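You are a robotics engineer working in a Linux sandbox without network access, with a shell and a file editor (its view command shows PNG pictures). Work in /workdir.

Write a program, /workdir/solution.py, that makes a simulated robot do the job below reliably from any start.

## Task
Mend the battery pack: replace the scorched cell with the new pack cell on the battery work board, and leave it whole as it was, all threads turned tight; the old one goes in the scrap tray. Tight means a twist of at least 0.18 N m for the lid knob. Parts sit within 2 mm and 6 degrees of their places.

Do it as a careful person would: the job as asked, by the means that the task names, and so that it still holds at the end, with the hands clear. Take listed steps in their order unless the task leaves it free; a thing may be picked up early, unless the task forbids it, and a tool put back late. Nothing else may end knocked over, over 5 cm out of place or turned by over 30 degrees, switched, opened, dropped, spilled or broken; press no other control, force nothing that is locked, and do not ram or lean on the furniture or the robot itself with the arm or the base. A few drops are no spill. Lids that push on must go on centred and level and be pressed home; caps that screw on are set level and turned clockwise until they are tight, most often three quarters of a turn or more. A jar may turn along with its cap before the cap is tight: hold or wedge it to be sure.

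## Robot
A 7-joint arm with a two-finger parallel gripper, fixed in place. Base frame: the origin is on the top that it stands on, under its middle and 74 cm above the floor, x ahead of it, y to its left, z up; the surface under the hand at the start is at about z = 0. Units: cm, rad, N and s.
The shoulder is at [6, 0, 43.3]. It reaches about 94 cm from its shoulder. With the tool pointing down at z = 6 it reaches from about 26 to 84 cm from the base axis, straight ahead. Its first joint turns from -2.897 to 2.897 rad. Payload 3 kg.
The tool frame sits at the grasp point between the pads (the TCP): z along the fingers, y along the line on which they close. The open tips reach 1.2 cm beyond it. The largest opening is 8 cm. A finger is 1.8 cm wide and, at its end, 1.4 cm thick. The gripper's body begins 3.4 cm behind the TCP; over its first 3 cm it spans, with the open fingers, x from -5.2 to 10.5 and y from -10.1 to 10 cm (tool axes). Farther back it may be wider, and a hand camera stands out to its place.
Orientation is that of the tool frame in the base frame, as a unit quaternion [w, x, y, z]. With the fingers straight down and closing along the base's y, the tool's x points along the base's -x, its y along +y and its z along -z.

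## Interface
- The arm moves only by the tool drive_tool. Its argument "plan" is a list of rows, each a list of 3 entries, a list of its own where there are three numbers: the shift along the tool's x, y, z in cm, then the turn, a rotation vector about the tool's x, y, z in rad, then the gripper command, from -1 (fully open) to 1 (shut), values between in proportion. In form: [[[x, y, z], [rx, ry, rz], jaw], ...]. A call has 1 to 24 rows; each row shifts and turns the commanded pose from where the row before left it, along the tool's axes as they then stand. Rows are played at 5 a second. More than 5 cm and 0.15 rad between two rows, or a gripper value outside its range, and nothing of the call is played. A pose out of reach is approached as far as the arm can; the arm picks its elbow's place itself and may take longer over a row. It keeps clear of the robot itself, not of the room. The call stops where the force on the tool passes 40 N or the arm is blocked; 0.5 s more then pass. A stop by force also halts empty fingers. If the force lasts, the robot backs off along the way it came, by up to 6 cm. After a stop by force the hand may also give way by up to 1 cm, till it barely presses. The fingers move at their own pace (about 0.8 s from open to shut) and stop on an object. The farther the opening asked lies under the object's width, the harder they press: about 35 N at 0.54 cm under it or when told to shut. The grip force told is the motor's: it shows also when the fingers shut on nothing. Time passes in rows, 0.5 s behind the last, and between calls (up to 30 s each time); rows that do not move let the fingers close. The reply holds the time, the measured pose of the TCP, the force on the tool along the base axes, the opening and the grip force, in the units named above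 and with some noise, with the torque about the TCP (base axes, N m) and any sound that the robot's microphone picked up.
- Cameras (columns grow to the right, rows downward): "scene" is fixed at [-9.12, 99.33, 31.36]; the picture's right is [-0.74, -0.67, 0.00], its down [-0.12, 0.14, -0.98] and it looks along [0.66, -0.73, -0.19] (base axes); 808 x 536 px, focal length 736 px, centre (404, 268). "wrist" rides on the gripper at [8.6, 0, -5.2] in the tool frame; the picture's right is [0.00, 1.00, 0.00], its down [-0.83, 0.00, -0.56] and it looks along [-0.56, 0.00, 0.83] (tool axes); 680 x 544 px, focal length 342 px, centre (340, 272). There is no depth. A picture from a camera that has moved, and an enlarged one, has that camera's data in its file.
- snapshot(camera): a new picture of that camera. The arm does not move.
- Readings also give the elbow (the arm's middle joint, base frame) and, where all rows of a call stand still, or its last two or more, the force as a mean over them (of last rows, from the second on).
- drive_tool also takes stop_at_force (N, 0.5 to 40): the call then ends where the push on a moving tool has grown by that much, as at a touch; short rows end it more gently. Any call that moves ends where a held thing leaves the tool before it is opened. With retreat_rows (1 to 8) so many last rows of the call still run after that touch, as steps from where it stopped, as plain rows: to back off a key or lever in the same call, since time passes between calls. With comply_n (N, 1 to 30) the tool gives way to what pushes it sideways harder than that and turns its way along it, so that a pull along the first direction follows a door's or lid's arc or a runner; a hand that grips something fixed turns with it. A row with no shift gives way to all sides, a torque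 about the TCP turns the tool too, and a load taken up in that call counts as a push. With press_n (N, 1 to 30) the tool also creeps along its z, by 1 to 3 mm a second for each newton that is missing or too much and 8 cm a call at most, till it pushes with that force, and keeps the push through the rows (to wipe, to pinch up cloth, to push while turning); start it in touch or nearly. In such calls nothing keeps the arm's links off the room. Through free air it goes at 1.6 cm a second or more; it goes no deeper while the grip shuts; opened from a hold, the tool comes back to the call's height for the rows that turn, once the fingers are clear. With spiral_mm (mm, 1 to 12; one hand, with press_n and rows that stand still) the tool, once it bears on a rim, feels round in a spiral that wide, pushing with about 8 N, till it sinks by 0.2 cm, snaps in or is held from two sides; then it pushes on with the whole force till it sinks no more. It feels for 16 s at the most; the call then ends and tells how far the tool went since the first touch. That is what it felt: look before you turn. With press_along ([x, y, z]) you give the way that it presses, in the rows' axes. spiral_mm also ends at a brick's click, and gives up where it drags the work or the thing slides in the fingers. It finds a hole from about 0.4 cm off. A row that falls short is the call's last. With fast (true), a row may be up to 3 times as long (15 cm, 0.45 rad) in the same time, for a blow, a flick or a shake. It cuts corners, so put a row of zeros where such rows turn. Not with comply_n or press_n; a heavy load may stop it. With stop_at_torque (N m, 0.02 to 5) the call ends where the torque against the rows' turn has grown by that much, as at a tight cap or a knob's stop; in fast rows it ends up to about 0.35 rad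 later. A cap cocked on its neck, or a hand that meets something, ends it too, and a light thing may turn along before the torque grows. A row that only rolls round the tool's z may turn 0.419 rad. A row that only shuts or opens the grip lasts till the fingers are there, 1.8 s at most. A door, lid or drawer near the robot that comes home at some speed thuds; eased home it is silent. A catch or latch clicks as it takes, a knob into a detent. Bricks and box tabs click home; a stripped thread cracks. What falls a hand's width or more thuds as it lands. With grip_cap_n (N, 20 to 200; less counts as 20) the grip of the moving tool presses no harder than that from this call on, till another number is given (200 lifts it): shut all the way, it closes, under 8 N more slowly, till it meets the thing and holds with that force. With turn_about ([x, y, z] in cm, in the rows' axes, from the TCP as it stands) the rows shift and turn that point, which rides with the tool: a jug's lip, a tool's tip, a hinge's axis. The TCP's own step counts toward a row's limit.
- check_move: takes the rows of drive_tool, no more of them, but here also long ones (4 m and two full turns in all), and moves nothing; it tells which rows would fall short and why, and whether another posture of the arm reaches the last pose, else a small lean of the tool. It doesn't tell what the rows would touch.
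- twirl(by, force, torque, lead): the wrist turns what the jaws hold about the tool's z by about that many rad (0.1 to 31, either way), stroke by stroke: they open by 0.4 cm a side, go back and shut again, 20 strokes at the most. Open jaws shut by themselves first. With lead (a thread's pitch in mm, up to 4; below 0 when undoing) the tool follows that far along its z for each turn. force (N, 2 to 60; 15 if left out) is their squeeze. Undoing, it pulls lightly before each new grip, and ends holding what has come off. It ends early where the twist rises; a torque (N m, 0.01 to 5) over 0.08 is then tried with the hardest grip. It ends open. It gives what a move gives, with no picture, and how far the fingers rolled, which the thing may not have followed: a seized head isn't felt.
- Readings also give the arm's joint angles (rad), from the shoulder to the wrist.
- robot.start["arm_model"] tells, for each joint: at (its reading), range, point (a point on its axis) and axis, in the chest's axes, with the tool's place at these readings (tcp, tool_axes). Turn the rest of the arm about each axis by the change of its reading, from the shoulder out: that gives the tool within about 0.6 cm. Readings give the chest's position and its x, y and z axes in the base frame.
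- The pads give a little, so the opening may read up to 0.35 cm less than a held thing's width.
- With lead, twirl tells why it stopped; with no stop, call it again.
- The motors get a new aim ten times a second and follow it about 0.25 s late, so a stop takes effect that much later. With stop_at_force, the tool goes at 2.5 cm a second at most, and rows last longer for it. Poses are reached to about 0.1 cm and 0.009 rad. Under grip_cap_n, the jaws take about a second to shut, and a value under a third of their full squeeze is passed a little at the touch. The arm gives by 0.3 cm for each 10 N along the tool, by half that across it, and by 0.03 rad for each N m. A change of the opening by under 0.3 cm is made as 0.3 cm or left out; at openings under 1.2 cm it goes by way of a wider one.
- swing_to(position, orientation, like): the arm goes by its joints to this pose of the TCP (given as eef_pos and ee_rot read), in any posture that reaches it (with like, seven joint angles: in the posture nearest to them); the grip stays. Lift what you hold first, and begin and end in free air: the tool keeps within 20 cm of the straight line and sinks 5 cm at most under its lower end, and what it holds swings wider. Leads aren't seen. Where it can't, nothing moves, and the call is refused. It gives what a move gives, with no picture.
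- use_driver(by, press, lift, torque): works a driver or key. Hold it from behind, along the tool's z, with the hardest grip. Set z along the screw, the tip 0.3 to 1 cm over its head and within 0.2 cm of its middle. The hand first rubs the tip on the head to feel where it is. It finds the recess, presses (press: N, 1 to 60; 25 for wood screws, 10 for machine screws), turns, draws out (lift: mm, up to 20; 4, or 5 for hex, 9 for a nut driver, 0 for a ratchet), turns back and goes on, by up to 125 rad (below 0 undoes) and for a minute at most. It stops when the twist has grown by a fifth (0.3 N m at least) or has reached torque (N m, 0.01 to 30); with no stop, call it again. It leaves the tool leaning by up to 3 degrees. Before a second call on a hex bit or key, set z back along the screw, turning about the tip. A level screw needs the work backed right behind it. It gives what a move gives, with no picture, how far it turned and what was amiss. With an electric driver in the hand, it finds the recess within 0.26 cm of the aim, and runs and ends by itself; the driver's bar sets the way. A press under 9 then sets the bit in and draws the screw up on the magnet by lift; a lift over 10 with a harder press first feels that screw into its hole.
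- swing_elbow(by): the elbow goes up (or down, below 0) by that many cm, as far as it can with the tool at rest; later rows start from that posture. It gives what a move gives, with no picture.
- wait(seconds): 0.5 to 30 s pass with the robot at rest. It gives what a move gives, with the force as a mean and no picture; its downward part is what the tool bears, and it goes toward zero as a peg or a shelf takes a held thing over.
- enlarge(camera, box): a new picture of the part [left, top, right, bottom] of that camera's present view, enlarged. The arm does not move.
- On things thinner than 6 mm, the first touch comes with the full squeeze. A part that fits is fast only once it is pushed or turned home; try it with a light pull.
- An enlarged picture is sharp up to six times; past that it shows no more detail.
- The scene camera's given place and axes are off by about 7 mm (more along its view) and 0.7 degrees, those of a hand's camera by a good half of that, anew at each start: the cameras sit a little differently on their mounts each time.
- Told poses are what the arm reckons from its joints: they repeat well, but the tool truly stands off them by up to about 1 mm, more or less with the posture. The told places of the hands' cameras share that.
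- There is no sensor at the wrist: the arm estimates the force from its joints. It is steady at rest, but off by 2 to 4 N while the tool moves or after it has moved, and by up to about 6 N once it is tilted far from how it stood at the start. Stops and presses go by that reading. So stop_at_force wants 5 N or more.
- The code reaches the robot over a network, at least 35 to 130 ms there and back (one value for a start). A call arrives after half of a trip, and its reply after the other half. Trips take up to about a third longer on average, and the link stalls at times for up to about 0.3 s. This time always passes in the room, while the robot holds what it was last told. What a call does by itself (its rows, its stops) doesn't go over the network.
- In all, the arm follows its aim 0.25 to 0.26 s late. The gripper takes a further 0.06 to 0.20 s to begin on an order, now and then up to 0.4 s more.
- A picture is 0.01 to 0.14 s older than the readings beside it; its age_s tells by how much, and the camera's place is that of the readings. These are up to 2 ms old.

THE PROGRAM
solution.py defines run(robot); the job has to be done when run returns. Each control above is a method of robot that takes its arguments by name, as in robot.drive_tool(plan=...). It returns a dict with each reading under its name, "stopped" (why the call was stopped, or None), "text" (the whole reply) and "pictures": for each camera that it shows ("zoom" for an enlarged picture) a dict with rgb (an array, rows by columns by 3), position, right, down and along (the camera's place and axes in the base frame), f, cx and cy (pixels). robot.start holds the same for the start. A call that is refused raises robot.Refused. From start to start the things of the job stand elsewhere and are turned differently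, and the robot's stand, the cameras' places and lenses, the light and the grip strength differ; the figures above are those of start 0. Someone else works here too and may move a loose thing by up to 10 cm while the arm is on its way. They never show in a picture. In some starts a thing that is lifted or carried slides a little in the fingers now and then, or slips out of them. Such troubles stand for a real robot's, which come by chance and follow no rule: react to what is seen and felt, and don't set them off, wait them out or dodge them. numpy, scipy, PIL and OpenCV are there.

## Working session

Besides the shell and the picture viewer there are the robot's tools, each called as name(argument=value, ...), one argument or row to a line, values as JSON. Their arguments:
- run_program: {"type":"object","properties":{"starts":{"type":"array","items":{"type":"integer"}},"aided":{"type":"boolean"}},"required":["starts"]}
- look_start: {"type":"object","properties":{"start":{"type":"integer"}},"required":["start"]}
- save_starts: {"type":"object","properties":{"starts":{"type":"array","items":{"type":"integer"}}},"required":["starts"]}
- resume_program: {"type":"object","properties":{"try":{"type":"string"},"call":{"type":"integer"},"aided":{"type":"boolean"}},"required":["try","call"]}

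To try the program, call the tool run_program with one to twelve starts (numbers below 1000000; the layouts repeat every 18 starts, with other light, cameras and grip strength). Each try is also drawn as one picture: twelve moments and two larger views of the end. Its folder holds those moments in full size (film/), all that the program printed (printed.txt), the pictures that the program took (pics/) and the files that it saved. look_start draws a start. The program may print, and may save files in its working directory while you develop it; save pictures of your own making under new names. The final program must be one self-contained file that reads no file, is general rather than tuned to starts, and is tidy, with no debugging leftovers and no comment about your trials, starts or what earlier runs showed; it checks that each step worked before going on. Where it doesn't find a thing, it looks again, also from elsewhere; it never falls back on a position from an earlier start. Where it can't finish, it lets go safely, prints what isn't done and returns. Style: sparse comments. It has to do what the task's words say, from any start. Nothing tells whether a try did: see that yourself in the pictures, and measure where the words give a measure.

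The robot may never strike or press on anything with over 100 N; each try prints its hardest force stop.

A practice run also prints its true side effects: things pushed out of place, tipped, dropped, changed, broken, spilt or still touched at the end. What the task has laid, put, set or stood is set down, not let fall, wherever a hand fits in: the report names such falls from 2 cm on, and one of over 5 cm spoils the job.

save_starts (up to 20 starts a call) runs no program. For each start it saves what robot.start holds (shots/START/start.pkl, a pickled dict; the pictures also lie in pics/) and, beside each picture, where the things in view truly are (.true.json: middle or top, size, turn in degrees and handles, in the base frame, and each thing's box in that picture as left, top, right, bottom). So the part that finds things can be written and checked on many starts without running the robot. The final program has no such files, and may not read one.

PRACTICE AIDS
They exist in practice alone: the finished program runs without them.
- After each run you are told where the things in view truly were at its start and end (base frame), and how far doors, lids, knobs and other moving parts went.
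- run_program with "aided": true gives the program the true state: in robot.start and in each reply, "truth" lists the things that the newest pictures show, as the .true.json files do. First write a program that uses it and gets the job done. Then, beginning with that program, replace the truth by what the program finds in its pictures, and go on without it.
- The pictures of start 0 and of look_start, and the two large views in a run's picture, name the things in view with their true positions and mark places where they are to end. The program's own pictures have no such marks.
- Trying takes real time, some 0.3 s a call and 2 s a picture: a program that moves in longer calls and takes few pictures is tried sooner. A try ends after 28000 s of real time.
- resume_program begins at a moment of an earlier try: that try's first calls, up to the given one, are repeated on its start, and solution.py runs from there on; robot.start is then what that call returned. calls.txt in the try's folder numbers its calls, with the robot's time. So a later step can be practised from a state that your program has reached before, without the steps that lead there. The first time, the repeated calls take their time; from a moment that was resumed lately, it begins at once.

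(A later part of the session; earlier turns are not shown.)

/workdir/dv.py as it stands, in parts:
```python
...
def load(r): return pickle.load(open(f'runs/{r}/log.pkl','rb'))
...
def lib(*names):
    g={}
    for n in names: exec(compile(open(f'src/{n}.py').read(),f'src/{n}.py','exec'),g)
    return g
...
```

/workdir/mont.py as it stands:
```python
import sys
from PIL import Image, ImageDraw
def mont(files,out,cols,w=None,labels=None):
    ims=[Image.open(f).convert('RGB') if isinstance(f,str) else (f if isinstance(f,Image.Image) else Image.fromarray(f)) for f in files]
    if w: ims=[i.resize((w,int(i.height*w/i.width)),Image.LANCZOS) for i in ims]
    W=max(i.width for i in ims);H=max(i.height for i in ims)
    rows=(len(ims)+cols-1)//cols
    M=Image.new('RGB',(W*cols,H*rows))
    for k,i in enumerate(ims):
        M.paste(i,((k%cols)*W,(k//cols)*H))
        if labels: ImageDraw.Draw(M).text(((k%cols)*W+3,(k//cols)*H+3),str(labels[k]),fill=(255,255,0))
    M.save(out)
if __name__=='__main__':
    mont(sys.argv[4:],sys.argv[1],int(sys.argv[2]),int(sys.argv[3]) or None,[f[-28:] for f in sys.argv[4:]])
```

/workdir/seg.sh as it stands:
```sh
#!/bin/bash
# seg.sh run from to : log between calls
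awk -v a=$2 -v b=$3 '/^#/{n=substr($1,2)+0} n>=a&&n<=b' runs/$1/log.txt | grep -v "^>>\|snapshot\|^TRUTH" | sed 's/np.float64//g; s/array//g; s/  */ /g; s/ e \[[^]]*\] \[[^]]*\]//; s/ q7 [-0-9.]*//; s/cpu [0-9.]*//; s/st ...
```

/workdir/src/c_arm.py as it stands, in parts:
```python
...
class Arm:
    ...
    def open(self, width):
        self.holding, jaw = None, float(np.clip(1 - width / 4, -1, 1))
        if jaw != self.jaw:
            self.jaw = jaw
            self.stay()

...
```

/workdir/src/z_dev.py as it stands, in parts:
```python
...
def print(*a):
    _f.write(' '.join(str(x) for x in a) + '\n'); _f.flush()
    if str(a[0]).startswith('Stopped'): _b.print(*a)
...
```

```bash
cd /workdir; cat src/d_world.py; cat src/z_dev.py; cat x4.py
```

```text
# Knowing what stands where

GRID_X, GRID_Y = np.arange(-45, 45.1), np.arange(-22, 15.1)
TALL, FAINT_OUTLINE = 12., .05


class Observer:
    """Keeps track of the things on the bench and moves the hand among them."""

    def __init__(self, robot):
        self.robot, self.arm = robot, Arm(robot)
        self.bench, self.case = Body(BENCH), Body(CASE)
        self.tray, self.lid = Body(TRAY, name='scrap tray'), Body(LID, name='lid')
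        self.contact, self.new = Body(CONTACT, name='contact board'), Body(CELL, name='new cell')
        self.old, self.cells = Body(OLD_CELL, name='scorched cell'), []
        self.knobs = [Body(KNOB, name=f'{which} lid knob') for which in ('first', 'second')]
        self.held = self.grip = self.ground = self.slot = None

    def things(self, *without):
        bodies = (self.bench, self.case, self.tray, self.lid, self.contact, self.new, self.old, *self.cells, *self.knobs)
        return [body for body in bodies if body.T is not None and body not in (self.held, *without)]

    def space(self, *without):
        points = [apply(body.T, body.shape.skin) for body in self.things(*without)]
        return Space(np.vstack([apply(self.bench.T, LEAFLET), *points]))

    def local(self, P):
        return apply(inv(self.bench.T), P)

    def in_tray(self, p):
        return self.tray.T is not None and (np.abs(apply(inv(self.tray.T), p)[:2]) < [5.4, 3.9]).all()

    def level(self, p):
        """The height of what a thing at p would rest on."""
        if self.in_tray(p):
            return self.tray.T[2, 3] + TRAY_FLOOR
        x, y, _ = self.local(p)
        return BOARD_TOP if abs(x) < 29 and abs(y - 5) < 10 else 0.

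    def in_work_area(self, p):
        x, y, _ = self.local(p)
        return abs(x) < 55 and -30 < y < (15.3 if abs(x) < 26 else 24)

    def seat(self, x, z):
        return self.case.T @ flat(x, 0, z)

    def travel(self, goal):
        """Goes up, across and down to goal, as low as leaves room; False where something is in the way down."""
        arm, space = self.arm, self.space()
        arm.resync()
        boxes, step = hand_boxes(arm.opening), 2.5 if self.held else 3.5

        def room(tool):
            gap = space.gaps(tool, boxes).min()
            return min(gap, space.gaps(tool @ self.grip, self.held.shape.boxes).min()) if self.held else gap

        margin = min(1.2, max(.45, min(room(arm.aim), room(goal)) - .05))
        for z in np.arange(max(arm.aim[2, 3], goal[2, 3]), 46):
            start, end = (frame([*T[:2, 3], z], T[:3, :3]) for T in (arm.aim, goal))
            way = [start, straightened(start), straightened(end), end]
            if all(room(tool) > margin for a, b in zip(way, way[1:]) for tool in [a, *glide(a, b, .8)]):
                break
        else:
            raise Trouble('there is no free way for the hand')
        low = flat(z=np.clip(TALL, goal[2, 3], z) - goal[2, 3]) @ goal
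        through = arm.go(*way[:3], step=step)
        if through:
            arm.raise_elbow()
        if not (through and arm.go(end, low, step=step)):
            raise Trouble('the arm did not get through')
        if arm.go(goal, step=.5, stop_at_force=14):
            return True
        arm.go(low, step=1.2)
        return False

    def view_of(self, p, height, yaw):
        """A picture of the place p from above, facing as nearly along yaw as there is room for."""
        space = self.space()
        options = product((0, 5, 10, 16), (0, 6, 14), np.arange(-3, 3.1, .5))
        for back, extra, turn in sorted(options, key=lambda option: option[0] + option[1] + 12 * abs(option[2])):
            tool = flat(p[0], p[1], height + extra, yaw + turn) @ flat(-back) @ DOWN
            if reachable(tool) and space.gaps(tool, hand_boxes(8)).min() > 1.5:
                self.travel(tool)
                return self.arm.look()
        raise OutOfReach('a place cannot be looked at')

    def views_of(self, p, height):
        """Pictures of the place p from three sides."""
        turns = np.array([-2.1, 0, 2.1]) * (1 if wrist_turn(self.arm.aim) < 0 else -1)
        views = []
        for turn in turns:
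            with suppress(OutOfReach):
                views.append(self.view_of(p, height, mid_heading(p) + turn))
        return views

    def find_bench(self):
        arm, scene = self.arm, Camera()
        arm.open(8)
        arm.rise(max(38 - arm.aim[2, 3], 0), step=3)
        for attempt in range(8):
            if attempt % 4 == 0:
                score, T = match_bench(View(self.robot.snapshot(camera='scene')['pictures']['scene'], scene), step=1.)
            else:
                azimuth = (attempt % 4 - 2) * .9
                arm.go(flat(yaw=azimuth) @ flat(45, 0, 45) @ DOWN)
                score, T = match_bench(arm.look(), step=1.)
            tools = [T @ flat(z=38, yaw=yaw) @ DOWN for yaw in (0, np.pi / 2, np.pi)]
            tools = [tool for tool in tools if reachable(tool)]
            if score > .9 and tools and arm.go(min(tools, key=lambda tool: abs(wrist_turn(tool)))):
                view = arm.look()
                balance(view, match_bench(view, T)[1])
                score, T = match_bench(view, T, .3)
                if score > 1.1:
                    self.assume_pack(T)
                    return view
        raise Trouble('the battery pack was not found')

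    def assume_pack(self, T):
        self.bench.T = self.case.T = T
        self.lid.T = self.seat(0, LID_SEAT)
        for knob, x in zip(self.knobs, STUDS):
            knob.T = self.seat(x, KNOB_SEAT)

    def measure_pack(self, views):
        """Measures the closed pack and the hand camera's mount together."""
        mount = [.4, .4, .4, .01, .01, .01]
        fit(views, [(knob, [1, 1, 0, 0, 0, 0]) for knob in self.knobs], [self.lid], (1., .7, .5, .3), mount)
        a, b = (knob.T[:2, 3] for knob in self.knobs)
        self.assume_pack(flat(*(a + b) / 2, 0, np.arctan2(*(b - a)[::-1])))
        for knob in self.knobs:
            self.align_lobes(knob, views)
        loose = [(body, [1, 1, 0, 0, 0, .1]) for body in (*self.knobs, self.lid, self.case)]
        shares = fit(views, loose, [self.bench], (.3, .2, .12, .06), mount)
        return min(shares) > .4 and norm(self.case.T[:3, 3] - self.bench.T[:3, 3]) < .3

    def survey(self):
        """Measures the pack from all round, maps the bench and finds the tray and the new cell."""
        self.arm.camera.fix = np.eye(4)
        views = [self.find_bench()]
        stands = [(-4, -11, 28, np.pi / 2), (4, -1, 21, -np.pi / 2), (-7, 1, 19, 0), (6, -3, 19, np.pi), (0, 0, 16.5, 0)]
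        for tool in sorted((self.bench.T @ flat(*stand) @ DOWN for stand in stands), key=wrist_turn):
            views.append(self.view_of(tool[:3, 3], tool[2, 3], heading(tool)))
        if not self.measure_pack(views):
            return False
        self.contact.T = self.seat(0, CONTACT_SEAT)
        self.cells = [Body(CELL, self.seat(x, CELL_SEAT)) for x in SLOTS]
        self.map_ground(views)
        self.search(self.tray, views)
        self.search(self.new, views)
        return True

    def map_ground(self, views):
        """Notes, on a grid round the pack, the height of bare table and bare board."""
        x, y = np.meshgrid(GRID_X, GRID_Y)
        on_board = (np.abs(x) < 29) & (np.abs(y - 5) < 10)
        self.ground = np.full(x.shape, np.nan)
        for colour, z, where in (('wood', 0, ~on_board), ('board', BOARD_TOP, on_board)):
            for view in views:
                image = cv2.GaussianBlur(share(cv2.blur(view.rgb, (3, 3)), colour) * view.clear(), (0, 0), 1.5)
                self.ground[where & (view.plan(image, self.bench.T @ flat(z=z), GRID_X, GRID_Y) > .7)] = z

    def footprint(self, body, margin):
        """The cells of the grid that lie within margin of a thing."""
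        cells = (self.local(apply(body.T, body.shape.corners))[:, :2] - [GRID_X[0], GRID_Y[0]]).round().astype(np.int32)
        mask = cv2.fillConvexPoly(np.zeros(self.ground.shape, np.uint8), cv2.convexHull(cells), 1)
        return cv2.dilate(mask, cv2.getStructuringElement(cv2.MORPH_ELLIPSE, (2 * margin + 1,) * 2)) > 0

    def align_lobes(self, knob, views):
        trials = []
        for yaw in np.arange(-2, 2) * TURN / 32:
            trial = Body(KNOB, knob.T @ flat(yaw=yaw))
            quality = fit(views, [on_ground(trial, .3)], self.things(knob), (.3, .12, .06))[0]
            trials.append((quality, trial.T))
        quality, knob.T = max(trials, key=first)
        return quality

    def measure(self, body, views, reach=.5):
        """Corrects the pose of a resting thing; False, with the pose kept, where it is not seen there."""
        before = body.T
        quality = fit(views, [on_ground(body)], self.things(body), (reach, reach / 2, .12, .06))[0]
        if body.shape is KNOB:
            quality = self.align_lobes(body, views)
        seen = quality > (.2 if body.confirmed else .42)
        if not seen:
            body.T = before
        return seen

    def resting(self, shape, T):
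        """The nearest pose in which a thing lies flat on the ground."""
        middle, spin = apply(T, shape.middle), shape.spin(T)
        up = (T @ spin)[2, :3]
        rest = np.sign(up) * (np.arange(3) == np.abs(up).argmax())
        turn = unit(np.cross(rest, up)) * np.arccos(min(up @ rest, 1))
        return shape.standing(shape.posed(middle, T @ spin @ twist([0, 0, 0, *turn])), self.level(middle)) @ inv(spin)

    def could_rest(self, body):
        """Whether a thing in this pose neither floats nor reaches into the bench."""
        space, corners = self.space(), apply(body.T, body.shape.corners)
        low = apply(inv(body.T), space.points[space.points[:, 2] < SLOT_RIM])
        low = low[norm(low - body.shape.middle, axis=1) < body.shape.radius]
        return (space.gaps(body.T, body.shape.boxes).min() < .7 and min(p[2] - self.level(p) for p in corners) > -.4
                and not any(prism.contains(low, .3).any() for prism in body.shape.prisms))

    def free_seats(self, shape):
        """The places in the pack into which a thing of this shape could have fallen."""
        cells = [(self.slot, CELL_SEAT)] * (self.slot is not None)
        places = {KNOB: [(x, KNOB_LOOSE) for x in STUDS], LID: [(0, LID_SEAT)], CONTACT: [(0, CONTACT_SEAT)], TRAY: []}
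        seats = [self.seat(*place) for place in places.get(shape, cells)]
        return [T for T in seats if all(norm((body.T - T)[:3, 3]) > 1 for body in self.things() if body.shape.order == shape.order > 1)]

    def rough_poses(self, shape, patches):
        """Poses whose silhouettes agree with the patches, with that agreement and whether they lean; best first."""
        found = []
        for p, view in whereabouts(patches, shape, self.level, self.in_work_area)[:3]:
            for leaning, group in enumerate(attitudes(shape)):
                for attitude in group:
                    trial = Body(shape, shape.posed(p, attitude))
                    for _ in range(0 if leaning else 2):
                        height = apply(shape.standing(trial.T, self.level(trial.middle)), shape.middle)[2]
                        trial.T = shape.posed(view.on_level(view.project(p), height)[0], attitude)
                    agreement = overlay(patches, trial, 1 if leaning else 1e-3)
                    if agreement > .3 and self.in_work_area(trial.middle):
                        found.append((agreement, trial.T, leaning))
        return sorted(found, key=first, reverse=True)

    def recognise(self, shape, views, last=None):
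        """The pose of a missing thing in the views, however it lies, or None."""
        others, trials = self.things(), []
        patches = [Patches(view, shape, others) for view in views]
        reaches = (min(.4 * shape.radius, 1), .5, .25, .12, .06)
        phases = [flat(yaw=yaw) for yaw in np.arange(3 if shape is KNOB else 1) * TURN / 24]

        def refine(T, leaning):
            trial = Body(shape, T if leaning else self.resting(shape, T))
            loose = (trial, [1, 1, 1, .2, .2, .3], T @ flat(*shape.middle)) if leaning else on_ground(trial)
            quality = fit(views, [loose], others, reaches)[0]
            odds = (1 if leaning else 1.2) * (1 if self.could_rest(trial) else .5)
            trials.append((odds * quality ** 2 * overlay(patches, Body(shape, trial.T), 1, rounds=1), trial.T))
            return trial.T

        kinds = Counter()
        for _, T, leaning in self.rough_poses(shape, patches):
            kind = leaning, np.abs((T @ shape.spin(T))[2, :3]).argmax()
            kinds[kind] += 1
            starts = [T] if shape is TRAY else [T, Body(shape, T).turned_over()]
            for start, phase in product(starts, phases) if kinds[kind] <= 2 else ():
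                found = refine(start @ phase, leaning)
                corners = apply(found, shape.corners)
                if leaning and corners[:, 2].min() < self.level(corners.mean(0)) + .6:
                    refine(found, False)
        if last is not None:
            refine(last, True)
            for seat, phase in product(self.free_seats(shape), phases):
                if norm((seat - last)[:2, 3]) < 8:
                    trial = Body(shape, seat @ phase)
                    quality = fit(views, [(trial, [.3, .3, .3, .03, .03, .1])], others)[0]
                    trials.append(((quality > .6) * quality ** 2, trial.T))
        if trials and shape is CONTACT:
            best = max(trials, key=first)[1]
            for shift in SLOTS:
                refine(best @ flat(shift), True)
        score, T = max(trials, key=first, default=(0, None))
        self.trials = trials
        return T if score > (.12 if shape is CONTACT else .2) else None

    def look_closely(self, shape, T):
        top = apply(T, shape.corners)[:, 2].max()
        views = self.views_of(apply(T, shape.middle), np.clip(top + 7, 17, 24))
        return self.recognise(shape, views, T) if views else None

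    def search(self, body, views=()):
        """Finds a thing in the views or where it was last, or else looks for it all over the bench."""
        shape, last, body.T = body.shape, body.T, None
        T = self.recognise(shape, views) if views else self.look_closely(shape, last)
        along, views = heading(self.bench.T), []
        stands = [(apply(self.bench.T, [x, y, 0]), 28, along + quarters * np.pi / 2) for x, y, quarters in
                  ((0, -13, 1), (-24, -13, 1), (-18, 2, 2), (0, 3, -1), (18, 2, 0), (24, -13, 1), (-10, 4, 0), (10, 4, 2),
                   (-38, 0, 0), (38, 0, 2))]
        if last is not None:
            stands = [(apply(last, shape.middle), 28, heading(self.arm.aim) + turn) for turn in (0, 2.5)] + stands
        while T is None:
            if not stands:
                raise Missing(f'the {body.name} was not found')
            with suppress(OutOfReach):
                views.append(self.view_of(*stands.pop(0)))
            found = self.rough_poses(shape, [Patches(view, shape, self.things()) for view in views[-2:]])
            for _, rough, _ in sorted(found, key=itemgetter(2))[:1]:
                T = self.look_closely(shape, rough)
        body.T = T
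        body.confirmed = last is not None and norm(body.middle - apply(last, shape.middle)) < .3
        if last is not None and shape.order == 1 and T[:3, 0] @ last[:3, 0] < 0:
            body.T = T @ flat(yaw=np.pi)
        if shape.order > 8 and T[2, 2] < -.7:
            body.T = body.turned_over()
        if shape is CELL:
            self.find_plus_end(body)

    def find_plus_end(self, cell):
        """Turns a cell's frame so that z points to the end with the button."""
        outlines = []
        for z, way in ((CELL_LENGTH, 1), (0, -1)):
            end, axis, outline = apply(cell.T, [0, 0, z]), way * cell.T[:3, 2], FAINT_OUTLINE
            if axis[2] > -.4:
                yaw = heading(self.arm.aim) if axis[2] > .9 else np.arctan2(-axis[1], -axis[0])
                view = self.view_of(end + 5 * axis, end[2] + 7, yaw)
                self.measure(cell, [view])
                face = cell.T @ flat(z=z)
                if in_sight(view, view.clear(), apply(face, lift(circle(.5), 0)), self.things(cell)).all():
                    outline = button_outline(self.arm.zoom(view, face[:3, 3]), face)
            outlines.append(outline)
        if outlines[1] > outlines[0]:
            cell.T = cell.turned_over()

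    def inspect_case(self):
        """Looks along the pack with an empty hand and measures where the case now stands."""
        for attempt in range(3):
            yaws = heading(self.case.T) + np.array([0, np.pi])
            yaw = min(yaws, key=lambda yaw: abs(wrap(yaw - heading(self.arm.aim))))
            view = self.view_of(self.case.T[:3, 3], 16.5 + 3 * attempt, yaw + attempt * np.pi / 2)
            if self.measure(self.case, [view], .3 + .3 * attempt):
                return view
        raise Trouble('the case is not where it was')


import time as _time, pickle as _pickle, traceback as _tb, builtins as _b
np.set_printoptions(suppress=True, precision=3, linewidth=200)
_f = open('log.txt', 'w')
def print(*a):
    _f.write(' '.join(str(x) for x in a) + '\n'); _f.flush()
    if str(a[0]).startswith('Stopped'): _b.print(*a)
class _Robot:
    def __init__(s, r):
        s.r, s.start, s.Refused, s.n, s.rec, s.t0, s.job, s.truth = r, r.start, r.Refused, 0, [], _time.time(), None, None
        s.rec.append(('start', {}, s.slim(r.start)))
    def slim(s, r):
        r = dict(r)
        if r.get('pictures'): r['pictures'] = {c: {k: v for k, v in p.items() if k != 'rgb'} for c, p in r['pictures'].items()}
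        return r
    def __getattr__(s, name):
        def call(**k):
            r = getattr(s.r, name)(**k); s.n += 1; s.rec.append((name, k, s.slim(r)))
            if r.get('truth'): s.truth = r['truth']
            if 'eef_pos' in r:
                extra = [l for l in r['text'].split('\n') if l and not l.startswith(('chest', 'elbow', 'truth', 'time', 'eef', 'ee_', 'force', 'mean', 'ft_', 'grip_', 'joint', 'stops so'))]
                a = s.job.arm; w, x, y, z = r['ee_rot']; T = frame(r['eef_pos'], Rotation.from_quat([x, y, z, w]).as_matrix())
                loc = s.job.local(T[:3, 3]) if s.job.bench.T is not None else T[:3, 3]
                print(f"#{s.n} {r['time']} {name[:5]} {len(k.get('plan', ()))}", {a: b for a, b in k.items() if a != 'plan'} or '', loc.round(2), 'w%.2f' % wrist_turn(T), 'e', (T - a.aim)[:3, 3].round(2), (untwist(T @ inv(a.aim))[3:] * 1e3).round(), 'F', r['force'], r['ft_torque'][2], 'g', r['grip_width'], r['grip_force'], 'q7', r['joint angles'][6], ' | '.join(extra)[:160])
            else: print(f'#{s.n} {name}', '' if name == 'snapshot' else r['text'][:120])
            return r
        return call
def _pose(job, T):
    if T is None or job.bench.T is None: return None
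    L = inv(job.bench.T) @ T
    return np.r_[L[:3, 3], np.degrees([heading(L), tilt(L)])].round(2)
def _wrap(name):
    fn = getattr(Mender, name)
    def w(self, *a, **k):
        b = a[0] if a and isinstance(a[0], Body) else self.held
        nm = (b.name or 'case') if b else ''
        t = _time.process_time()
        if name not in _QUIET: print('>>', name, nm)
        r = fn(self, *a, **k)
        print('<<', name, nm, r if isinstance(r, (bool, int, float, np.bool_, np.floating)) else '', _pose(self, b.T) if b else '', 'cpu %.1f' % (_time.process_time() - t),
              *(('grip', (untwist(DOWN @ self.grip @ flat(yaw=-heading(DOWN @ self.grip))) * [1, 1, 1, 57.3, 57.3, 57.3])[:5].round(2), 'seen', (untwist(DOWN @ self.seen_grip @ flat(yaw=-heading(DOWN @ self.seen_grip))) * [1, 1, 1, 57.3, 57.3, 57.3])[:5].round(2), round(self.grip_quality, 2)) if name in ('seize', 'check_grip') and self.held else ()))
        if name == 'survey': print('CAM', untwist(self.arm.camera.fix), self.arm.camera.gain, self.bench.T[:3, 3], _pose(self, self.tray.T), _pose(self, self.new.T))
        if name in ('search', 'sits'): print('TRUTH', [(t['name'], self.local(t['centre']).round(1), t.get('tilt')) for t in self.robot.truth or () if 'centre' in t and t['name'][:4] != 'batt'])
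        return r
    setattr(Mender, name, w)
_QUIET = ('measure', 'seize', 'check_grip', 'comes_off', 'sits', 'ring_contrast')
for _n in 'survey search find_plus_end look_closely measure take seize check_grip pick set_down park rearrange unscrew comes_off find_scorched scrap remove lower_on insert mount sits screw_on tighten withdraw'.split():
    _wrap(_n)
_fit = fit
def fit(views, loose, *a, **k):
    q = _fit(views, loose, *a, **k)
    import sys
    who = sys._getframe(1).f_code.co_name
    if who not in ('align_lobes', '<genexpr>', 'refine'): print('   fit', who, np.round(q, 2))
    return q
_bo = button_outline
def button_outline(view, T):
    r = _bo(view, T); print('   outline', round(float(r), 3), view.T.tolist() and '', (inv(view.T) @ T)[:3].round(4).tolist()); return r
_init = Mender.__init__
def _i(self, robot): robot.job = self; _init(self, robot)
Mender.__init__ = _i
_run = run
def run(robot):
    r = _Robot(robot)
    try: _run(r)
    except Exception: print(_tb.format_exc()); _b.print('EXC', _tb.format_exc()[-300:])
    finally:
        print('END', r.n, 'calls', round(_time.time() - r.t0), 's real')
        _pickle.dump(r.rec, open('rec.pkl', 'wb'))

_P = .55
_ga = _Robot.__getattr__
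def _ga2(s, name):
    call = _ga(s, name)
    if name != 'drive_tool': return call
    if 'rng' not in s.__dict__:
        s.rng, s.count, s.seen, s.cur = np.random.default_rng(int(s.start['pictures']['wrist']['rgb'].sum()) + _SEED), None, set(), None
    def drive(plan, **k):
        job = s.job
        if job.held is not s.cur:
            s.cur, s.count = job.held, None
            if job.held is not None:
                key = (job.held.name, job.slot is None)
                if key not in s.seen and s.rng.random() < _P: s.count = int(s.rng.integers(7, 42))
                s.seen.add(key)
        if s.count is None or k or s.count >= len(plan):
            if s.count is not None and not k: s.count -= len(plan)
            return call(plan=plan, **k)
        n, s.count = s.count, None
        jaw = float(1 - (job.arm.opening + .8) / 4)
        rows = (plan + [[[0, 0, 0], [0, 0, 0], 1.]] * 4)[:n + 4][:24]
        s.r.drive_tool(plan=[r if i < len(rows) - 4 else [r[0], r[1], jaw] for i, r in enumerate(rows)])
        r = dict(s.r.drive_tool(plan=[[[0, 0, 0], [0, 0, 0], 1.]]))
        print('INJECT', job.held.name, 'back' if job.slot is not None else 'off', 'at', job.local(r['eef_pos']).round(1), r['grip_width'])
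        r['stopped'] = 'stopped in row 1: the held thing left the tool'; r['text'] += '\n' + r['stopped']
        s.n += 1; s.rec.append((name, dict(plan=plan), s.slim(r)))
        return r
    return drive
_Robot.__getattr__ = _ga2
_SEED = 0
```

```bash
cd /workdir; ./seg.sh 018_start6 168 184 300; ls runs | tail -15; cat ed.py
```

```text
#168 279.6 drive 2 [ 0.04 -0.1 10.59] w-0.39 F [-0.6, -0.6, -1.7] 0.02 g 1.51 32.9 
 fit seize [0.82]
 fit fit_grip [0.73]
<< seize contact board True [-0.02 -0.09 8.7 -0.04 0. ]  grip [ 0.01 0.01 -1.87 0.2 -0.19] seen [ 0. 0.01 -1.85 0.2 -0.16] 0.73
#170 281.8 drive 8 [ 0.03 -0.07 14.05] w-0.40 F [2.9, -0.7, -1.9] -0.18 g 1.51 32.6 
<< take contact board True [-0.02 -0.09 8.7 -0.04 0. ] 
<< pick contact board [-0.02 -0.09 8.7 -0.04 0. ] 
#171 285.7 drive 15 [-23.01 4.92 15.07] w1.32 F [3.8, -0.4, -1.9] -0.1 g 1.51 32.9 
#172 286.5 swing 0 {'by': 30} [-22.98 4.91 15.09] w1.32 F [3.6, -0.5, -2.0] -0.01 g 1.51 33.3 out of reach, approached as far as the arm can: row 1
#173 287.7 drive 3 [-22.97 4.95 11.98] w1.32 F [2.7, 0.7, 1.1] 0.14 g 1.51 33.4 
#174 291.4 drive 16 {'force': 14} [-22.96 4.94 5.47] w1.32 F [3.8, -1.0, -1.5] 0.07 g 1.51 32.6 
 fit fit_grip [0.75]
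 fit fit_grip [0.77]
 fit fit_grip [0.76]
<< check_grip contact board [-23.02 4.92 3.6 89.99 0.22]  grip [ 0.01 0.01 -1.87 0.2 -0.19] seen [ 0. 0.01 -1.85 0.2 -0.16] 0.73
#176 293.1 drive 5 {'force': 12} [-22.99 4.93 4.04] w1.32 F [2.0, -0.4, -0.8] 0.11 g 1.51 32.9 
#177 295.2 drive 5 {'force': 8} [-22.92 4.9 3.28] w1.32 F [0.5, -1.5, 0.5] -0.01 g 1.51 33.0 stopped in row 5: the force on the tool changed by as much as was asked; the commanded pose now lies on the row's line, as far along as the tool got
#178 296.1 drive 1 [-22.96 4.93 3.28] w1.32 F [1.0, -1.0, -1.4] 0.01 g 2.91 0.2 
#179 297.9 drive 6 [-22.98 4.97 7.77] w1.32 F [1.2, 0.1, -2.2] -0.21 g 2.91 0.1 
 fit measure [0.86]
<< measure contact board True [-23. 4.92 1.4 90.02 0. ] 
<< set_down contact board True [-23. 4.92 1.4 90.02 0. ] 
<< park contact board [-23. 4.92 1.4 90.02 0. ] 
<< remove contact board True [-23. 4.92 1.4 90.02 0. ] 
#181 302.1 drive 19 [-7.91 2.26 16.43] w2.05 F [2.4, -0.4, 0.0] 0.1 g 2.91 0.0 out of reach, approached as far as the arm can: row 13 (row 13: joint 5, 6 at its end (1 is at the shoulder); short by 1.3 cm and 0.07 rad)
Stopped: the arm did not get through. Not done: tell which cell is scorched; put the scorched cell in the tray; put the new cell in; put back the contact board; put back the lid; screw on the first lid knob; screw on the second lid knob; tighten the second lid knob; tighten the first lid knob
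#182 303.0 drive 7 [-8.05 2.35 17.5 ] w2.05 F [2.2, -2.0, -0.5] -0.15 g 2.91 0.1 out of reach, approached as far as the arm can: row 2 (row 2: joint 5, 6 at its end (1 is at the shoulder); short by 0.8 cm and 0.017 rad)
<< withdraw 
END 182 calls 709 s real
016_start9
017_start0
017_start14
017_start3
017_start9
018_start0
018_start1
018_start13
018_start14
018_start16
018_start2
018_start4
018_start6
018_start7
018_start8
def sub(f,a,b,n=1):
    f='/workdir/src/'+f; s=open(f).read(); assert s.count(a)>=1,(f,a); open(f,'w').write(s.replace(a,b,n))
def between(f,a,b,new):
    f='/workdir/src/'+f; s=open(f).read(); i=s.index(a); j=s.index(b,i) if b else len(s); open(f,'w').write(s[:i]+new+s[j:])
A,B,C,W,H,J,Z='a_geom.py b_see.py c_arm.py d_world.py e_hand.py f_job.py z_dev.py'.split()
```

```bash
cd /workdir; cat rp.py | head -60; python3 - <<'E'
import pickle,glob,numpy as np
r=pickle.load(open(glob.glob('runs/018_start6/**/rec.pkl',recursive=True)[0],'rb'))
for i in range(160,183):
    n,k,x=r[i]
    if 'joint angles' in x: print(i,n,x['eef_pos'],x['joint angles'],x['elbow'])
am=r[0][2]['arm_model']; print(am)
E
```

```text
"""replay a recorded try with the code it ran (or the present one) and stop at a call; gives job + module dict"""
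import pickle,glob,re,numpy as np,os,sys
from PIL import Image
from dv import lib,overlay,crop
from mont import mont
class Stop(BaseException): pass
def records(run):
    rec=pickle.load(open(f'/workdir/runs/{run}/rec.pkl','rb'))
    files={c:sorted(glob.glob(f'/workdir/runs/{run}/pics/*_{c}.png'),key=lambda f:int(os.path.basename(f).split('_')[0])) for c in('wrist','scene','zoom')}
    for n,k,x in rec:
        for c,p in (x.get('pictures') or {}).items():
            p['file']=files[c].pop(0)
    return rec
def pic(x,c='wrist'):
    p=dict(x['pictures'][c]); p['rgb']=np.array(Image.open(p['file']).convert('RGB')); return p
class Fake:
    class Refused(Exception): pass
    def __init__(s,rec,stop): s.rec,s.n,s.stop=rec,0,stop; s.start=s.full(rec[0][2])
    def full(s,x):
        x=dict(x)
        if x.get('pictures'): x['pictures']={c:pic(x,c) for c in x['pictures']}
        return x
    def __getattr__(s,name):
        def call(**k):
            s.n+=1
            if s.n>s.stop or s.n>=len(s.rec): raise Stop
            n,kk,x=s.rec[s.n]
            if n!=name: print('diverged at',s.n,name,n); raise Stop
            return s.full(x)
        return call
def replay(run,stop=10**9,own=True,hook=None):
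    rec=records(run)
    if own:
        src=open(f'/workdir/runs/{run}/solution.py').read().split('import time as _time')[0]; g={}; exec(compile(src,'sol','exec'),g)
    else: g=lib('a_geom','b_see','c_arm','d_world','e_hand','f_job')
    if hook: hook(g)
    r=Fake(rec,stop); job=g['Mender'](r)
    try:
        for step in job.steps(): job.persist(*step[1:])
    except Stop: pass
    except g['Trouble'] as t: print('Trouble',t)
    return job,g,rec
def view_at(job,g,rec,i):
    op=[x['grip_width'] for n,k,x in rec[:i+1] if 'grip_width' in x][-1]
    return g['View'](pic(rec[i][2]),job.arm.camera,op)
160 drive_tool [53.64, 19.89, 10.6] [0.384, 0.562, 0.01, 2.285, -0.03, 0.298, -0.367] [28.1, 9.0, 65.71]
161 drive_tool [53.63, 19.89, 10.61] [0.384, 0.562, 0.01, 2.285, -0.03, 0.298, -0.367] [28.01, 9.01, 65.7]
162 drive_tool [53.64, 19.89, 10.61] [0.384, 0.562, 0.01, 2.285, -0.03, 0.298, -0.367] [28.01, 9.01, 65.7]
163 drive_tool [53.64, 19.89, 10.61] [0.384, 0.562, 0.01, 2.285, -0.03, 0.298, -0.367] [28.01, 9.01, 65.7]
164 drive_tool [53.73, 20.01, 10.56] [0.382, 0.564, 0.01, 2.281, -0.033, 0.298, -0.372] [28.08, 9.01, 65.6]
165 drive_tool [53.6, 19.96, 10.57] [0.384, 0.562, 0.009, 2.285, -0.03, 0.297, -0.365] [28.08, 9.01, 65.6]
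166 drive_tool [53.64, 19.88, 10.55] [0.382, 0.562, 0.01, 2.285, -0.031, 0.297, -0.367] [28.08, 9.01, 65.6]
167 drive_tool [53.73, 19.9, 10.67] [0.382, 0.562, 0.01, 2.283, -0.031, 0.298, -0.367] [28.1, 8.89, 65.69]
168 drive_tool [53.69, 19.88, 10.59] [0.382, 0.562, 0.01, 2.283, -0.031, 0.298, -0.367] [28.1, 9.01, 65.62]
170 drive_tool [53.66, 19.89, 14.05] [0.377, 0.468, 0.016, 2.313, -0.03, 0.365, -0.367] [26.01, 8.09, 67.81]
171 drive_tool [33.83, 7.14, 15.07] [-0.084, 0.101, 0.178, 3.011, -0.525, 0.037, -1.74] [17.41, 0.49, 73.9]
172 swing_elbow [33.86, 7.15, 15.09] [-0.049, 0.103, 0.133, 3.011, -0.564, 0.024, -1.71] [17.41, 0.49, 73.9]
173 drive_tool [33.84, 7.19, 11.98] [0.347, 0.284, -0.291, 2.944, -0.773, -0.117, -1.518] [22.3, 3.4, 71.39]
174 drive_tool [33.86, 7.19, 5.47] [0.497, 0.621, -0.349, 2.845, -0.597, -0.361, -1.58] [28.99, 9.3, 64.51]
176 drive_tool [33.84, 7.16, 4.04] [0.506, 0.689, -0.344, 2.817, -0.578, -0.401, -1.578] [30.2, 10.19, 62.8]
177 drive_tool [33.91, 7.19, 3.28] [0.51, 0.723, -0.34, 2.8, -0.569, -0.419, -1.578] [30.69, 10.6, 61.89]
178 drive_tool [33.86, 7.18, 3.28] [0.51, 0.723, -0.34, 2.801, -0.569, -0.421, -1.578] [30.69, 10.6, 61.89]
179 drive_tool [33.82, 7.2, 7.77] [0.482, 0.51, -0.356, 2.889, -0.634, -0.291, -1.578] [27.02, 7.71, 67.09]
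181 drive_tool [46.4, 15.93, 16.43] [0.574, 0.597, -0.271, 1.998, -2.857, -0.569, 0.038] [27.6, 11.41, 65.0]
182 drive_tool [46.23, 15.89, 17.5] [0.588, 0.565, -0.284, 2.018, -2.862, -0.572, 0.042] [26.89, 11.19, 65.79]
{'at': [0.96552, -0.09652, 0.06248, 2.53125, 0.00925, 0.70756, 1.0198], 'range': [[-2.86234, 2.86234], [-1.72788, 1.72788], [-2.86234, 2.86234], [0.10472, 3.03687], [-2.86234, 2.86234], [-0.57596, 3.12414], [-3.64774, 2.07694]], 'point': [[6.0, 0.0, 0.0], [6.0, 0.0, 0.0], [4.27, -2.5, 31.46], [8.51, 4.53, 32.25], [24.76, 31.17, 8.4], [24.76, 31.17, 8.4], [29.35, 38.67, -2.31]], 'axis': [[0.0, 0.0, 1.0], [-0.8223, 0.569, 0.0], [-0.0548, -0.0792, 0.9954], [-0.8561, 0.5167, -0.006], [0.3394, 0.5535, -0.7605], [-0.8525, 0.5227, 0.0], [-0.0004, -0.0007, -1.0]], 'slides': [False, False, False, False, False, False, False], 'tcp': [29.35, 38.66, -12.31], 'tool_axes': [[-1.0, -0.0009, 0.0004], [-0.0009, 1.0, -0.0007], [-0.0004, -0.0007, -1.0]]}
```

```bash
cd /workdir; grep -h "out of reach\|Refused\|blocked" runs/01[3-8]*/log.txt | sed 's/.*q7//' | cut -c1-200 | sed 's/[0-9.-]\+ //' | sort | uniq -c | sort -rn | head -40; grep -c "swing" runs/014*/log.txt; cat t19.py | head -60
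```

```text
    915  out of reach, approached as far as the arm can: row 1
      1  the forearm leant on something, up to 45 N | hardest press of base, trunk or arm so far: 45 N | stopped in row 8: the arm was blocked (forearm on something outs
      1  the forearm leant on something, up to 31 N | stopped in row 2: the arm was blocked (forearm on something outside); the commanded pose is now the measured one
      1  out of reach, approached as far as the arm can: row 3 (row 3: joint 5, 6 at its end (1 is at the shoulder); short by 1.9 cm and 0.017 rad)
      1  out of reach, approached as far as the arm can: row 3 (row 3: joint 5, 6 at its end (1 is at the shoulder); short by 0.5 cm and 0.122 rad)
      1  out of reach, approached as far as the arm can: row 2 (row 2: joint 5, 6 at its end (1 is at the shoulder); short by 0.8 cm and 0.017 rad)
      1  out of reach, approached as far as the arm can: row 13 (row 13: joint 5, 6 at its end (1 is at the shoulder); short by 1.3 cm and 0.07 rad)
runs/014_start10/log.txt:9
runs/014_start15/log.txt:15
runs/014_start16/log.txt:15
runs/014_start3/log.txt:13
runs/014_start8/log.txt:18
runs/014_start9/log.txt:15
import sys,numpy as np
from rp import *
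from scipy.spatial.transform import Rotation
g=lib('a_geom','b_see','c_arm')
np.set_printoptions(suppress=True,precision=2,linewidth=200)
import pickle
rec=pickle.load(open(f'runs/{sys.argv[1]}/rec.pkl','rb'))
a,b=int(sys.argv[2]),int(sys.argv[3])
for i,(n,k,x) in enumerate(rec):
    if a<=i<=b and 'joint angles' in x and n=='drive_tool' and len(k['plan'])>3:
        w,xx,y,z=x['ee_rot'];T=g['frame'](x['eef_pos'],Rotation.from_quat([xx,y,z,w]).as_matrix())
        print(i,len(k['plan']),np.array(x['eef_pos']).round(0),'z',T[:3,2],'wt %.2f'%g['wrist_turn'](T),'q',np.array(x['joint angles']),'el',np.array(x['elbow']).round(0),x['stopped'] or '')
```

```bash
cd /workdir; python3 - <<'E'
import pickle,glob,numpy as np
from dv import lib
g=lib('a_geom','b_see','c_arm')
for d in sorted(glob.glob('runs/01[0-8]*')):
    try: r=pickle.load(open(d+'/rec.pkl','rb'))
    except Exception: continue
    q=np.array([x['joint angles'] for n,k,x in r if 'joint angles' in x]); p=np.array([x['eef_pos'] for n,k,x in r if 'joint angles' in x])
    i=q[:,5].argmin()
    print(d[5:], 'minq6 %.2f'%q[i,5], p[i].round(0),'q5 there %.2f'%q[i,4],'max|q5| %.2f'%np.abs(q[:,4]).max(), 'n(q6<.1)',(q[:,5]<.1).sum())
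for z in (3,8,15,25,36):
    print(z,[(r,round(g['posture'](g['upright']([6+r,0,z],0.785))[1],2)) for r in (22,26,30,34,38,42,46,50)])
E
```

```text
010_start20 minq6 0.53 [63.  8. 13.] q5 there -0.62 max|q5| 0.70 n(q6<.1) 0
010_start23 minq6 0.25 [48. -9. 14.] q5 there -0.45 max|q5| 1.30 n(q6<.1) 0
010_start27 minq6 -0.11 [41.  3.  7.] q5 there -0.24 max|q5| 0.81 n(q6<.1) 7
010_start28 minq6 0.39 [59. 12. 12.] q5 there 0.26 max|q5| 1.00 n(q6<.1) 0
010_start29 minq6 0.14 [45. -2.  7.] q5 there 1.16 max|q5| 1.18 n(q6<.1) 0
010_start30 minq6 0.34 [ 51. -11.  14.] q5 there -0.62 max|q5| 1.01 n(q6<.1) 0
010_start31 minq6 0.35 [56. 15. 12.] q5 there 0.33 max|q5| 0.97 n(q6<.1) 0
010_start32 minq6 0.01 [46. -6.  7.] q5 there 0.04 max|q5| 0.92 n(q6<.1) 11
012_start15 minq6 0.09 [ 19. -47.   8.] q5 there 1.14 max|q5| 1.45 n(q6<.1) 3
012_start16 minq6 -0.27 [ 45. -14.   9.] q5 there -1.27 max|q5| 1.41 n(q6<.1) 3
012_start2 minq6 -0.02 [48. -0.  3.] q5 there -0.53 max|q5| 0.80 n(q6<.1) 10
012_start3 minq6 0.09 [ 47. -18.   6.] q5 there 0.33 max|q5| 0.86 n(q6<.1) 9
012_start5 minq6 -0.10 [45. -1.  3.] q5 there 0.21 max|q5| 1.04 n(q6<.1) 19
012_start7 minq6 -0.37 [35.  6.  3.] q5 there 0.01 max|q5| 2.11 n(q6<.1) 21
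013_start19 minq6 -0.52 [45. -1.  3.] q5 there -0.40 max|q5| 1.53 n(q6<.1) 9
013_start21 minq6 -0.55 [ 52. -34.  11.] q5 there -1.01 max|q5| 1.17 n(q6<.1) 12
013_start26 minq6 -0.58 [54.  3. 11.] q5 there 2.86 max|q5| 2.88 n(q6<.1) 8
013_start33 minq6 0.26 [ 17. -34.   8.] q5 there 1.47 max|q5| 2.04 n(q6<.1) 0
013_start34 minq6 -0.23 [41. -9. 15.] q5 there 0.70 max|q5| 1.73 n(q6<.1) 27
013_start35 minq6 -0.08 [46. -8.  3.] q5 there 0.30 max|q5| 2.07 n(q6<.1) 19
014_start10 minq6 0.21 [57.  0.  6.] q5 there 0.29 max|q5| 1.04 n(q6<.1) 0
014_start15 minq6 0.09 [ 21. -43.   6.] q5 there 0.17 max|q5| 1.41 n(q6<.1) 3
014_start16 minq6 0.03 [ 46. -12.   7.] q5 there 0.07 max|q5| 1.08 n(q6<.1) 5
014_start3 minq6 0.18 [ 44. -36.   2.] q5 there 0.14 max|q5| 1.03 n(q6<.1) 0
014_start8 minq6 0.25 [ 59. -13.   2.] q5 there 0.09 max|q5| 0.92 n(q6<.1) 0
014_start9 minq6 -0.11 [41.  3.  8.] q5 there -0.15 max|q5| 0.98 n(q6<.1) 7
015_start0 minq6 0.03 [23. 38.  8.] q5 there -0.20 max|q5| 1.01 n(q6<.1) 4
015_start1 minq6 0.15 [59. 12.  9.] q5 there 0.37 max|q5| 0.98 n(q6<.1) 0
015_start11 minq6 -0.18 [35. -8.  9.] q5 there -0.01 max|q5| 1.05 n(q6<.1) 7
015_start12 minq6 0.19 [ 57. -13.   2.] q5 there 0.16 max|q5| 0.98 n(q6<.1) 0
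015_start13 minq6 -0.11 [41.  5.  7.] q5 there 0.10 max|q5| 0.93 n(q6<.1) 11
015_start14 minq6 0.01 [46. -6.  7.] q5 there -0.09 max|q5| 1.09 n(q6<.1) 4
015_start17 minq6 0.20 [54. -5.  7.] q5 there 0.54 max|q5| 1.06 n(q6<.1) 0
015_start2 minq6 0.42 [ 68. -14.   2.] q5 there -0.15 max|q5| 0.83 n(q6<.1) 0
015_start4 minq6 0.31 [ 60. -11.   1.] q5 there -0.68 max|q5| 1.06 n(q6<.1) 0
015_start6 minq6 -0.05 [47. -3.  2.] q5 there 0.80 max|q5| 1.75 n(q6<.1) 95
016_start0 minq6 0.28 [24. 54.  2.] q5 there -0.31 max|q5| 0.97 n(q6<.1) 0
016_start14 minq6 0.20 [46. -6. 15.] q5 there -0.11 max|q5| 1.04 n(q6<.1) 0
016_start3 minq6 0.36 [ 54. -34.   2.] q5 there -0.46 max|q5| 0.94 n(q6<.1) 0
016_start9 minq6 0.12 [41.  3. 15.] q5 there -0.06 max|q5| 0.92 n(q6<.1) 0
017_start0 minq6 0.14 [ 9. 51.  2.] q5 there 0.15 max|q5| 1.02 n(q6<.1) 0
017_start14 minq6 0.08 [74. -1. 14.] q5 there 0.91 max|q5| 1.74 n(q6<.1) 4
017_start3 minq6 -0.06 [ 72. -43.  15.] q5 there 0.80 max|q5| 1.87 n(q6<.1) 8
017_start9 minq6 -0.05 [80. 13. 14.] q5 there 0.95 max|q5| 1.80 n(q6<.1) 8
018_start0 minq6 0.04 [22. 38.  8.] q5 there -0.16 max|q5| 1.38 n(q6<.1) 4
018_start1 minq6 0.24 [49. -6. 15.] q5 there -0.13 max|q5| 0.98 n(q6<.1) 0
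018_start13 minq6 -0.10 [41.  5.  7.] q5 there 0.51 max|q5| 1.01 n(q6<.1) 5
018_start14 minq6 0.05 [46. -6.  8.] q5 there 0.47 max|q5| 1.10 n(q6<.1) 3
018_start16 minq6 0.14 [ 43. -12.   8.] q5 there 1.07 max|q5| 1.20 n(q6<.1) 0
018_start2 minq6 -0.02 [48.  2.  3.] q5 there -0.20 max|q5| 1.94 n(q6<.1) 15
018_start4 minq6 0.23 [ 59. -10.   1.] q5 there -0.26 max|q5| 1.02 n(q6<.1) 0
018_start6 minq6 -0.57 [46. 16. 18.] q5 there -2.86 max|q5| 2.86 n(q6<.1) 16
018_start7 minq6 0.14 [39. 12. 14.] q5 there -0.67 max|q5| 1.03 n(q6<.1) 0
018_start8 minq6 0.28 [63. -8.  2.] q5 there 0.07 max|q5| 0.94 n(q6<.1) 0
3 [(22, np.float64(-0.59)), (26, np.float64(-0.45)), (30, np.float64(-0.33)), (34, np.float64(-0.23)), (38, np.float64(-0.13)), (42, np.float64(-0.03)), (46, np.float64(0.06)), (50, np.float64(0.14))]
8 [(22, np.float64(-0.44)), (26, np.float64(-0.31)), (30, np.float64(-0.21)), (34, np.float64(-0.11)), (38, np.float64(-0.02)), (42, np.float64(0.06)), (46, np.float64(0.14)), (50, np.float64(0.22))]
15 [(22, np.float64(-0.08)), (26, np.float64(-0.01)), (30, np.float64(0.05)), (34, np.float64(0.11)), (38, np.float64(0.17)), (42, np.float64(0.23)), (46, np.float64(0.29)), (50, np.float64(0.36))]
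25 [(22, np.float64(0.66)), (26, np.float64(0.55)), (30, np.float64(0.51)), (34, np.float64(0.49)), (38, np.float64(0.5)), (42, np.float64(0.52)), (46, np.float64(0.55)), (50, np.float64(0.59))]
36 [(22, np.float64(1.19)), (26, np.float64(1.05)), (30, np.float64(0.96)), (34, np.float64(0.9)), (38, np.float64(0.87)), (42, np.float64(0.86)), (46, np.float64(0.86)), (50, np.float64(0.88))]
```

```bash
cd /workdir; ./seg.sh 018_start0 280 292 330; cat runs/018_start0/printed.txt | tail -5; ls runs/018_start0 runs/018_start0/film
```

```text
#280 451.4 drive 1 [ 0.04 0.02 16.44] w-1.59 F [0.9, 2.5, -1.2] 0.02 g 3.08 0.1 
#281 453.8 drive 9 [-21.1 9.49 16.32] w-1.81 F [-0.7, 3.0, 1.0] -0.07 g 3.08 0.0 
#282 454.9 swing 0 {'by': 30} [-21.07 9.49 16.36] w-1.81 F [-1.2, 2.1, -0.8] -0.09 g 3.08 0.1 out of reach, approached as far as the arm can: row 1
#283 458.9 drive 17 [-21.01 -5.44 11.93] w-1.75 F [-2.5, 0.9, 1.1] -0.2 g 3.08 0.0 
#284 462.6 drive 16 {'force': 14} [-20.94 -5.42 5.2 ] w-1.68 F [-2.0, 1.4, 0.1] -0.16 g 3.08 0.1 
 fit measure [0.95]
<< measure new cell True [-21.03 -14.1 0.91 89.89 90. ] 
#286 464.6 drive 14 {'force': 10} [-20.91 -6.8 3.7 ] w-1.70 F [-1.2, 3.5, 0.4] -0.03 g 3.08 0.1 stopped in row 7: the force on the tool passed its limit at 40 N (the readings are from after the stop); the commanded pose is now the measured one
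#287 466.4 drive 6 [-20.98 -3.66 6.86] w-1.66 F [-1.6, 2.5, -0.2] -0.06 g 3.08 0.1 
#288 471.8 drive 24 [-21.15 4.92 17.98] w-1.91 F [-0.3, 2.9, -1.5] 0.16 g 3.08 0.0 
#289 473.6 drive 6 [-21.04 -10.84 18. ] w-2.09 F [-0.9, 1.7, -1.1] 0.03 g 3.08 0.1 
#290 474.6 drive 2 [-21.08 -10.85 17. ] w-2.09 F [-1.6, 1.8, -1.1] 0.19 g 3.08 0.0 
#291 475.4 drive 1 {'force': 14} [-21.04 -10.83 16.99] w-2.09 F [-1.4, 2.0, -1.3] 0.17 g 3.08 0.0 
Stopped: repeated attempts failed. Not done: screw on the first lid knob; screw on the second lid knob; tighten the second lid knob; tighten the first lid knob
runs/018_start0:
calls.txt
film
film.png
log.txt
pics
printed.txt
rec.pkl
solution.py

runs/018_start0/film:
00_0s.png
01_34s.png
02_91s.png
03_135s.png
04_192s.png
05_271s.png
06_419s.png
07_580s.png
08_715s.png
09_854s.png
10_1057s.png
11_1209s.png
```

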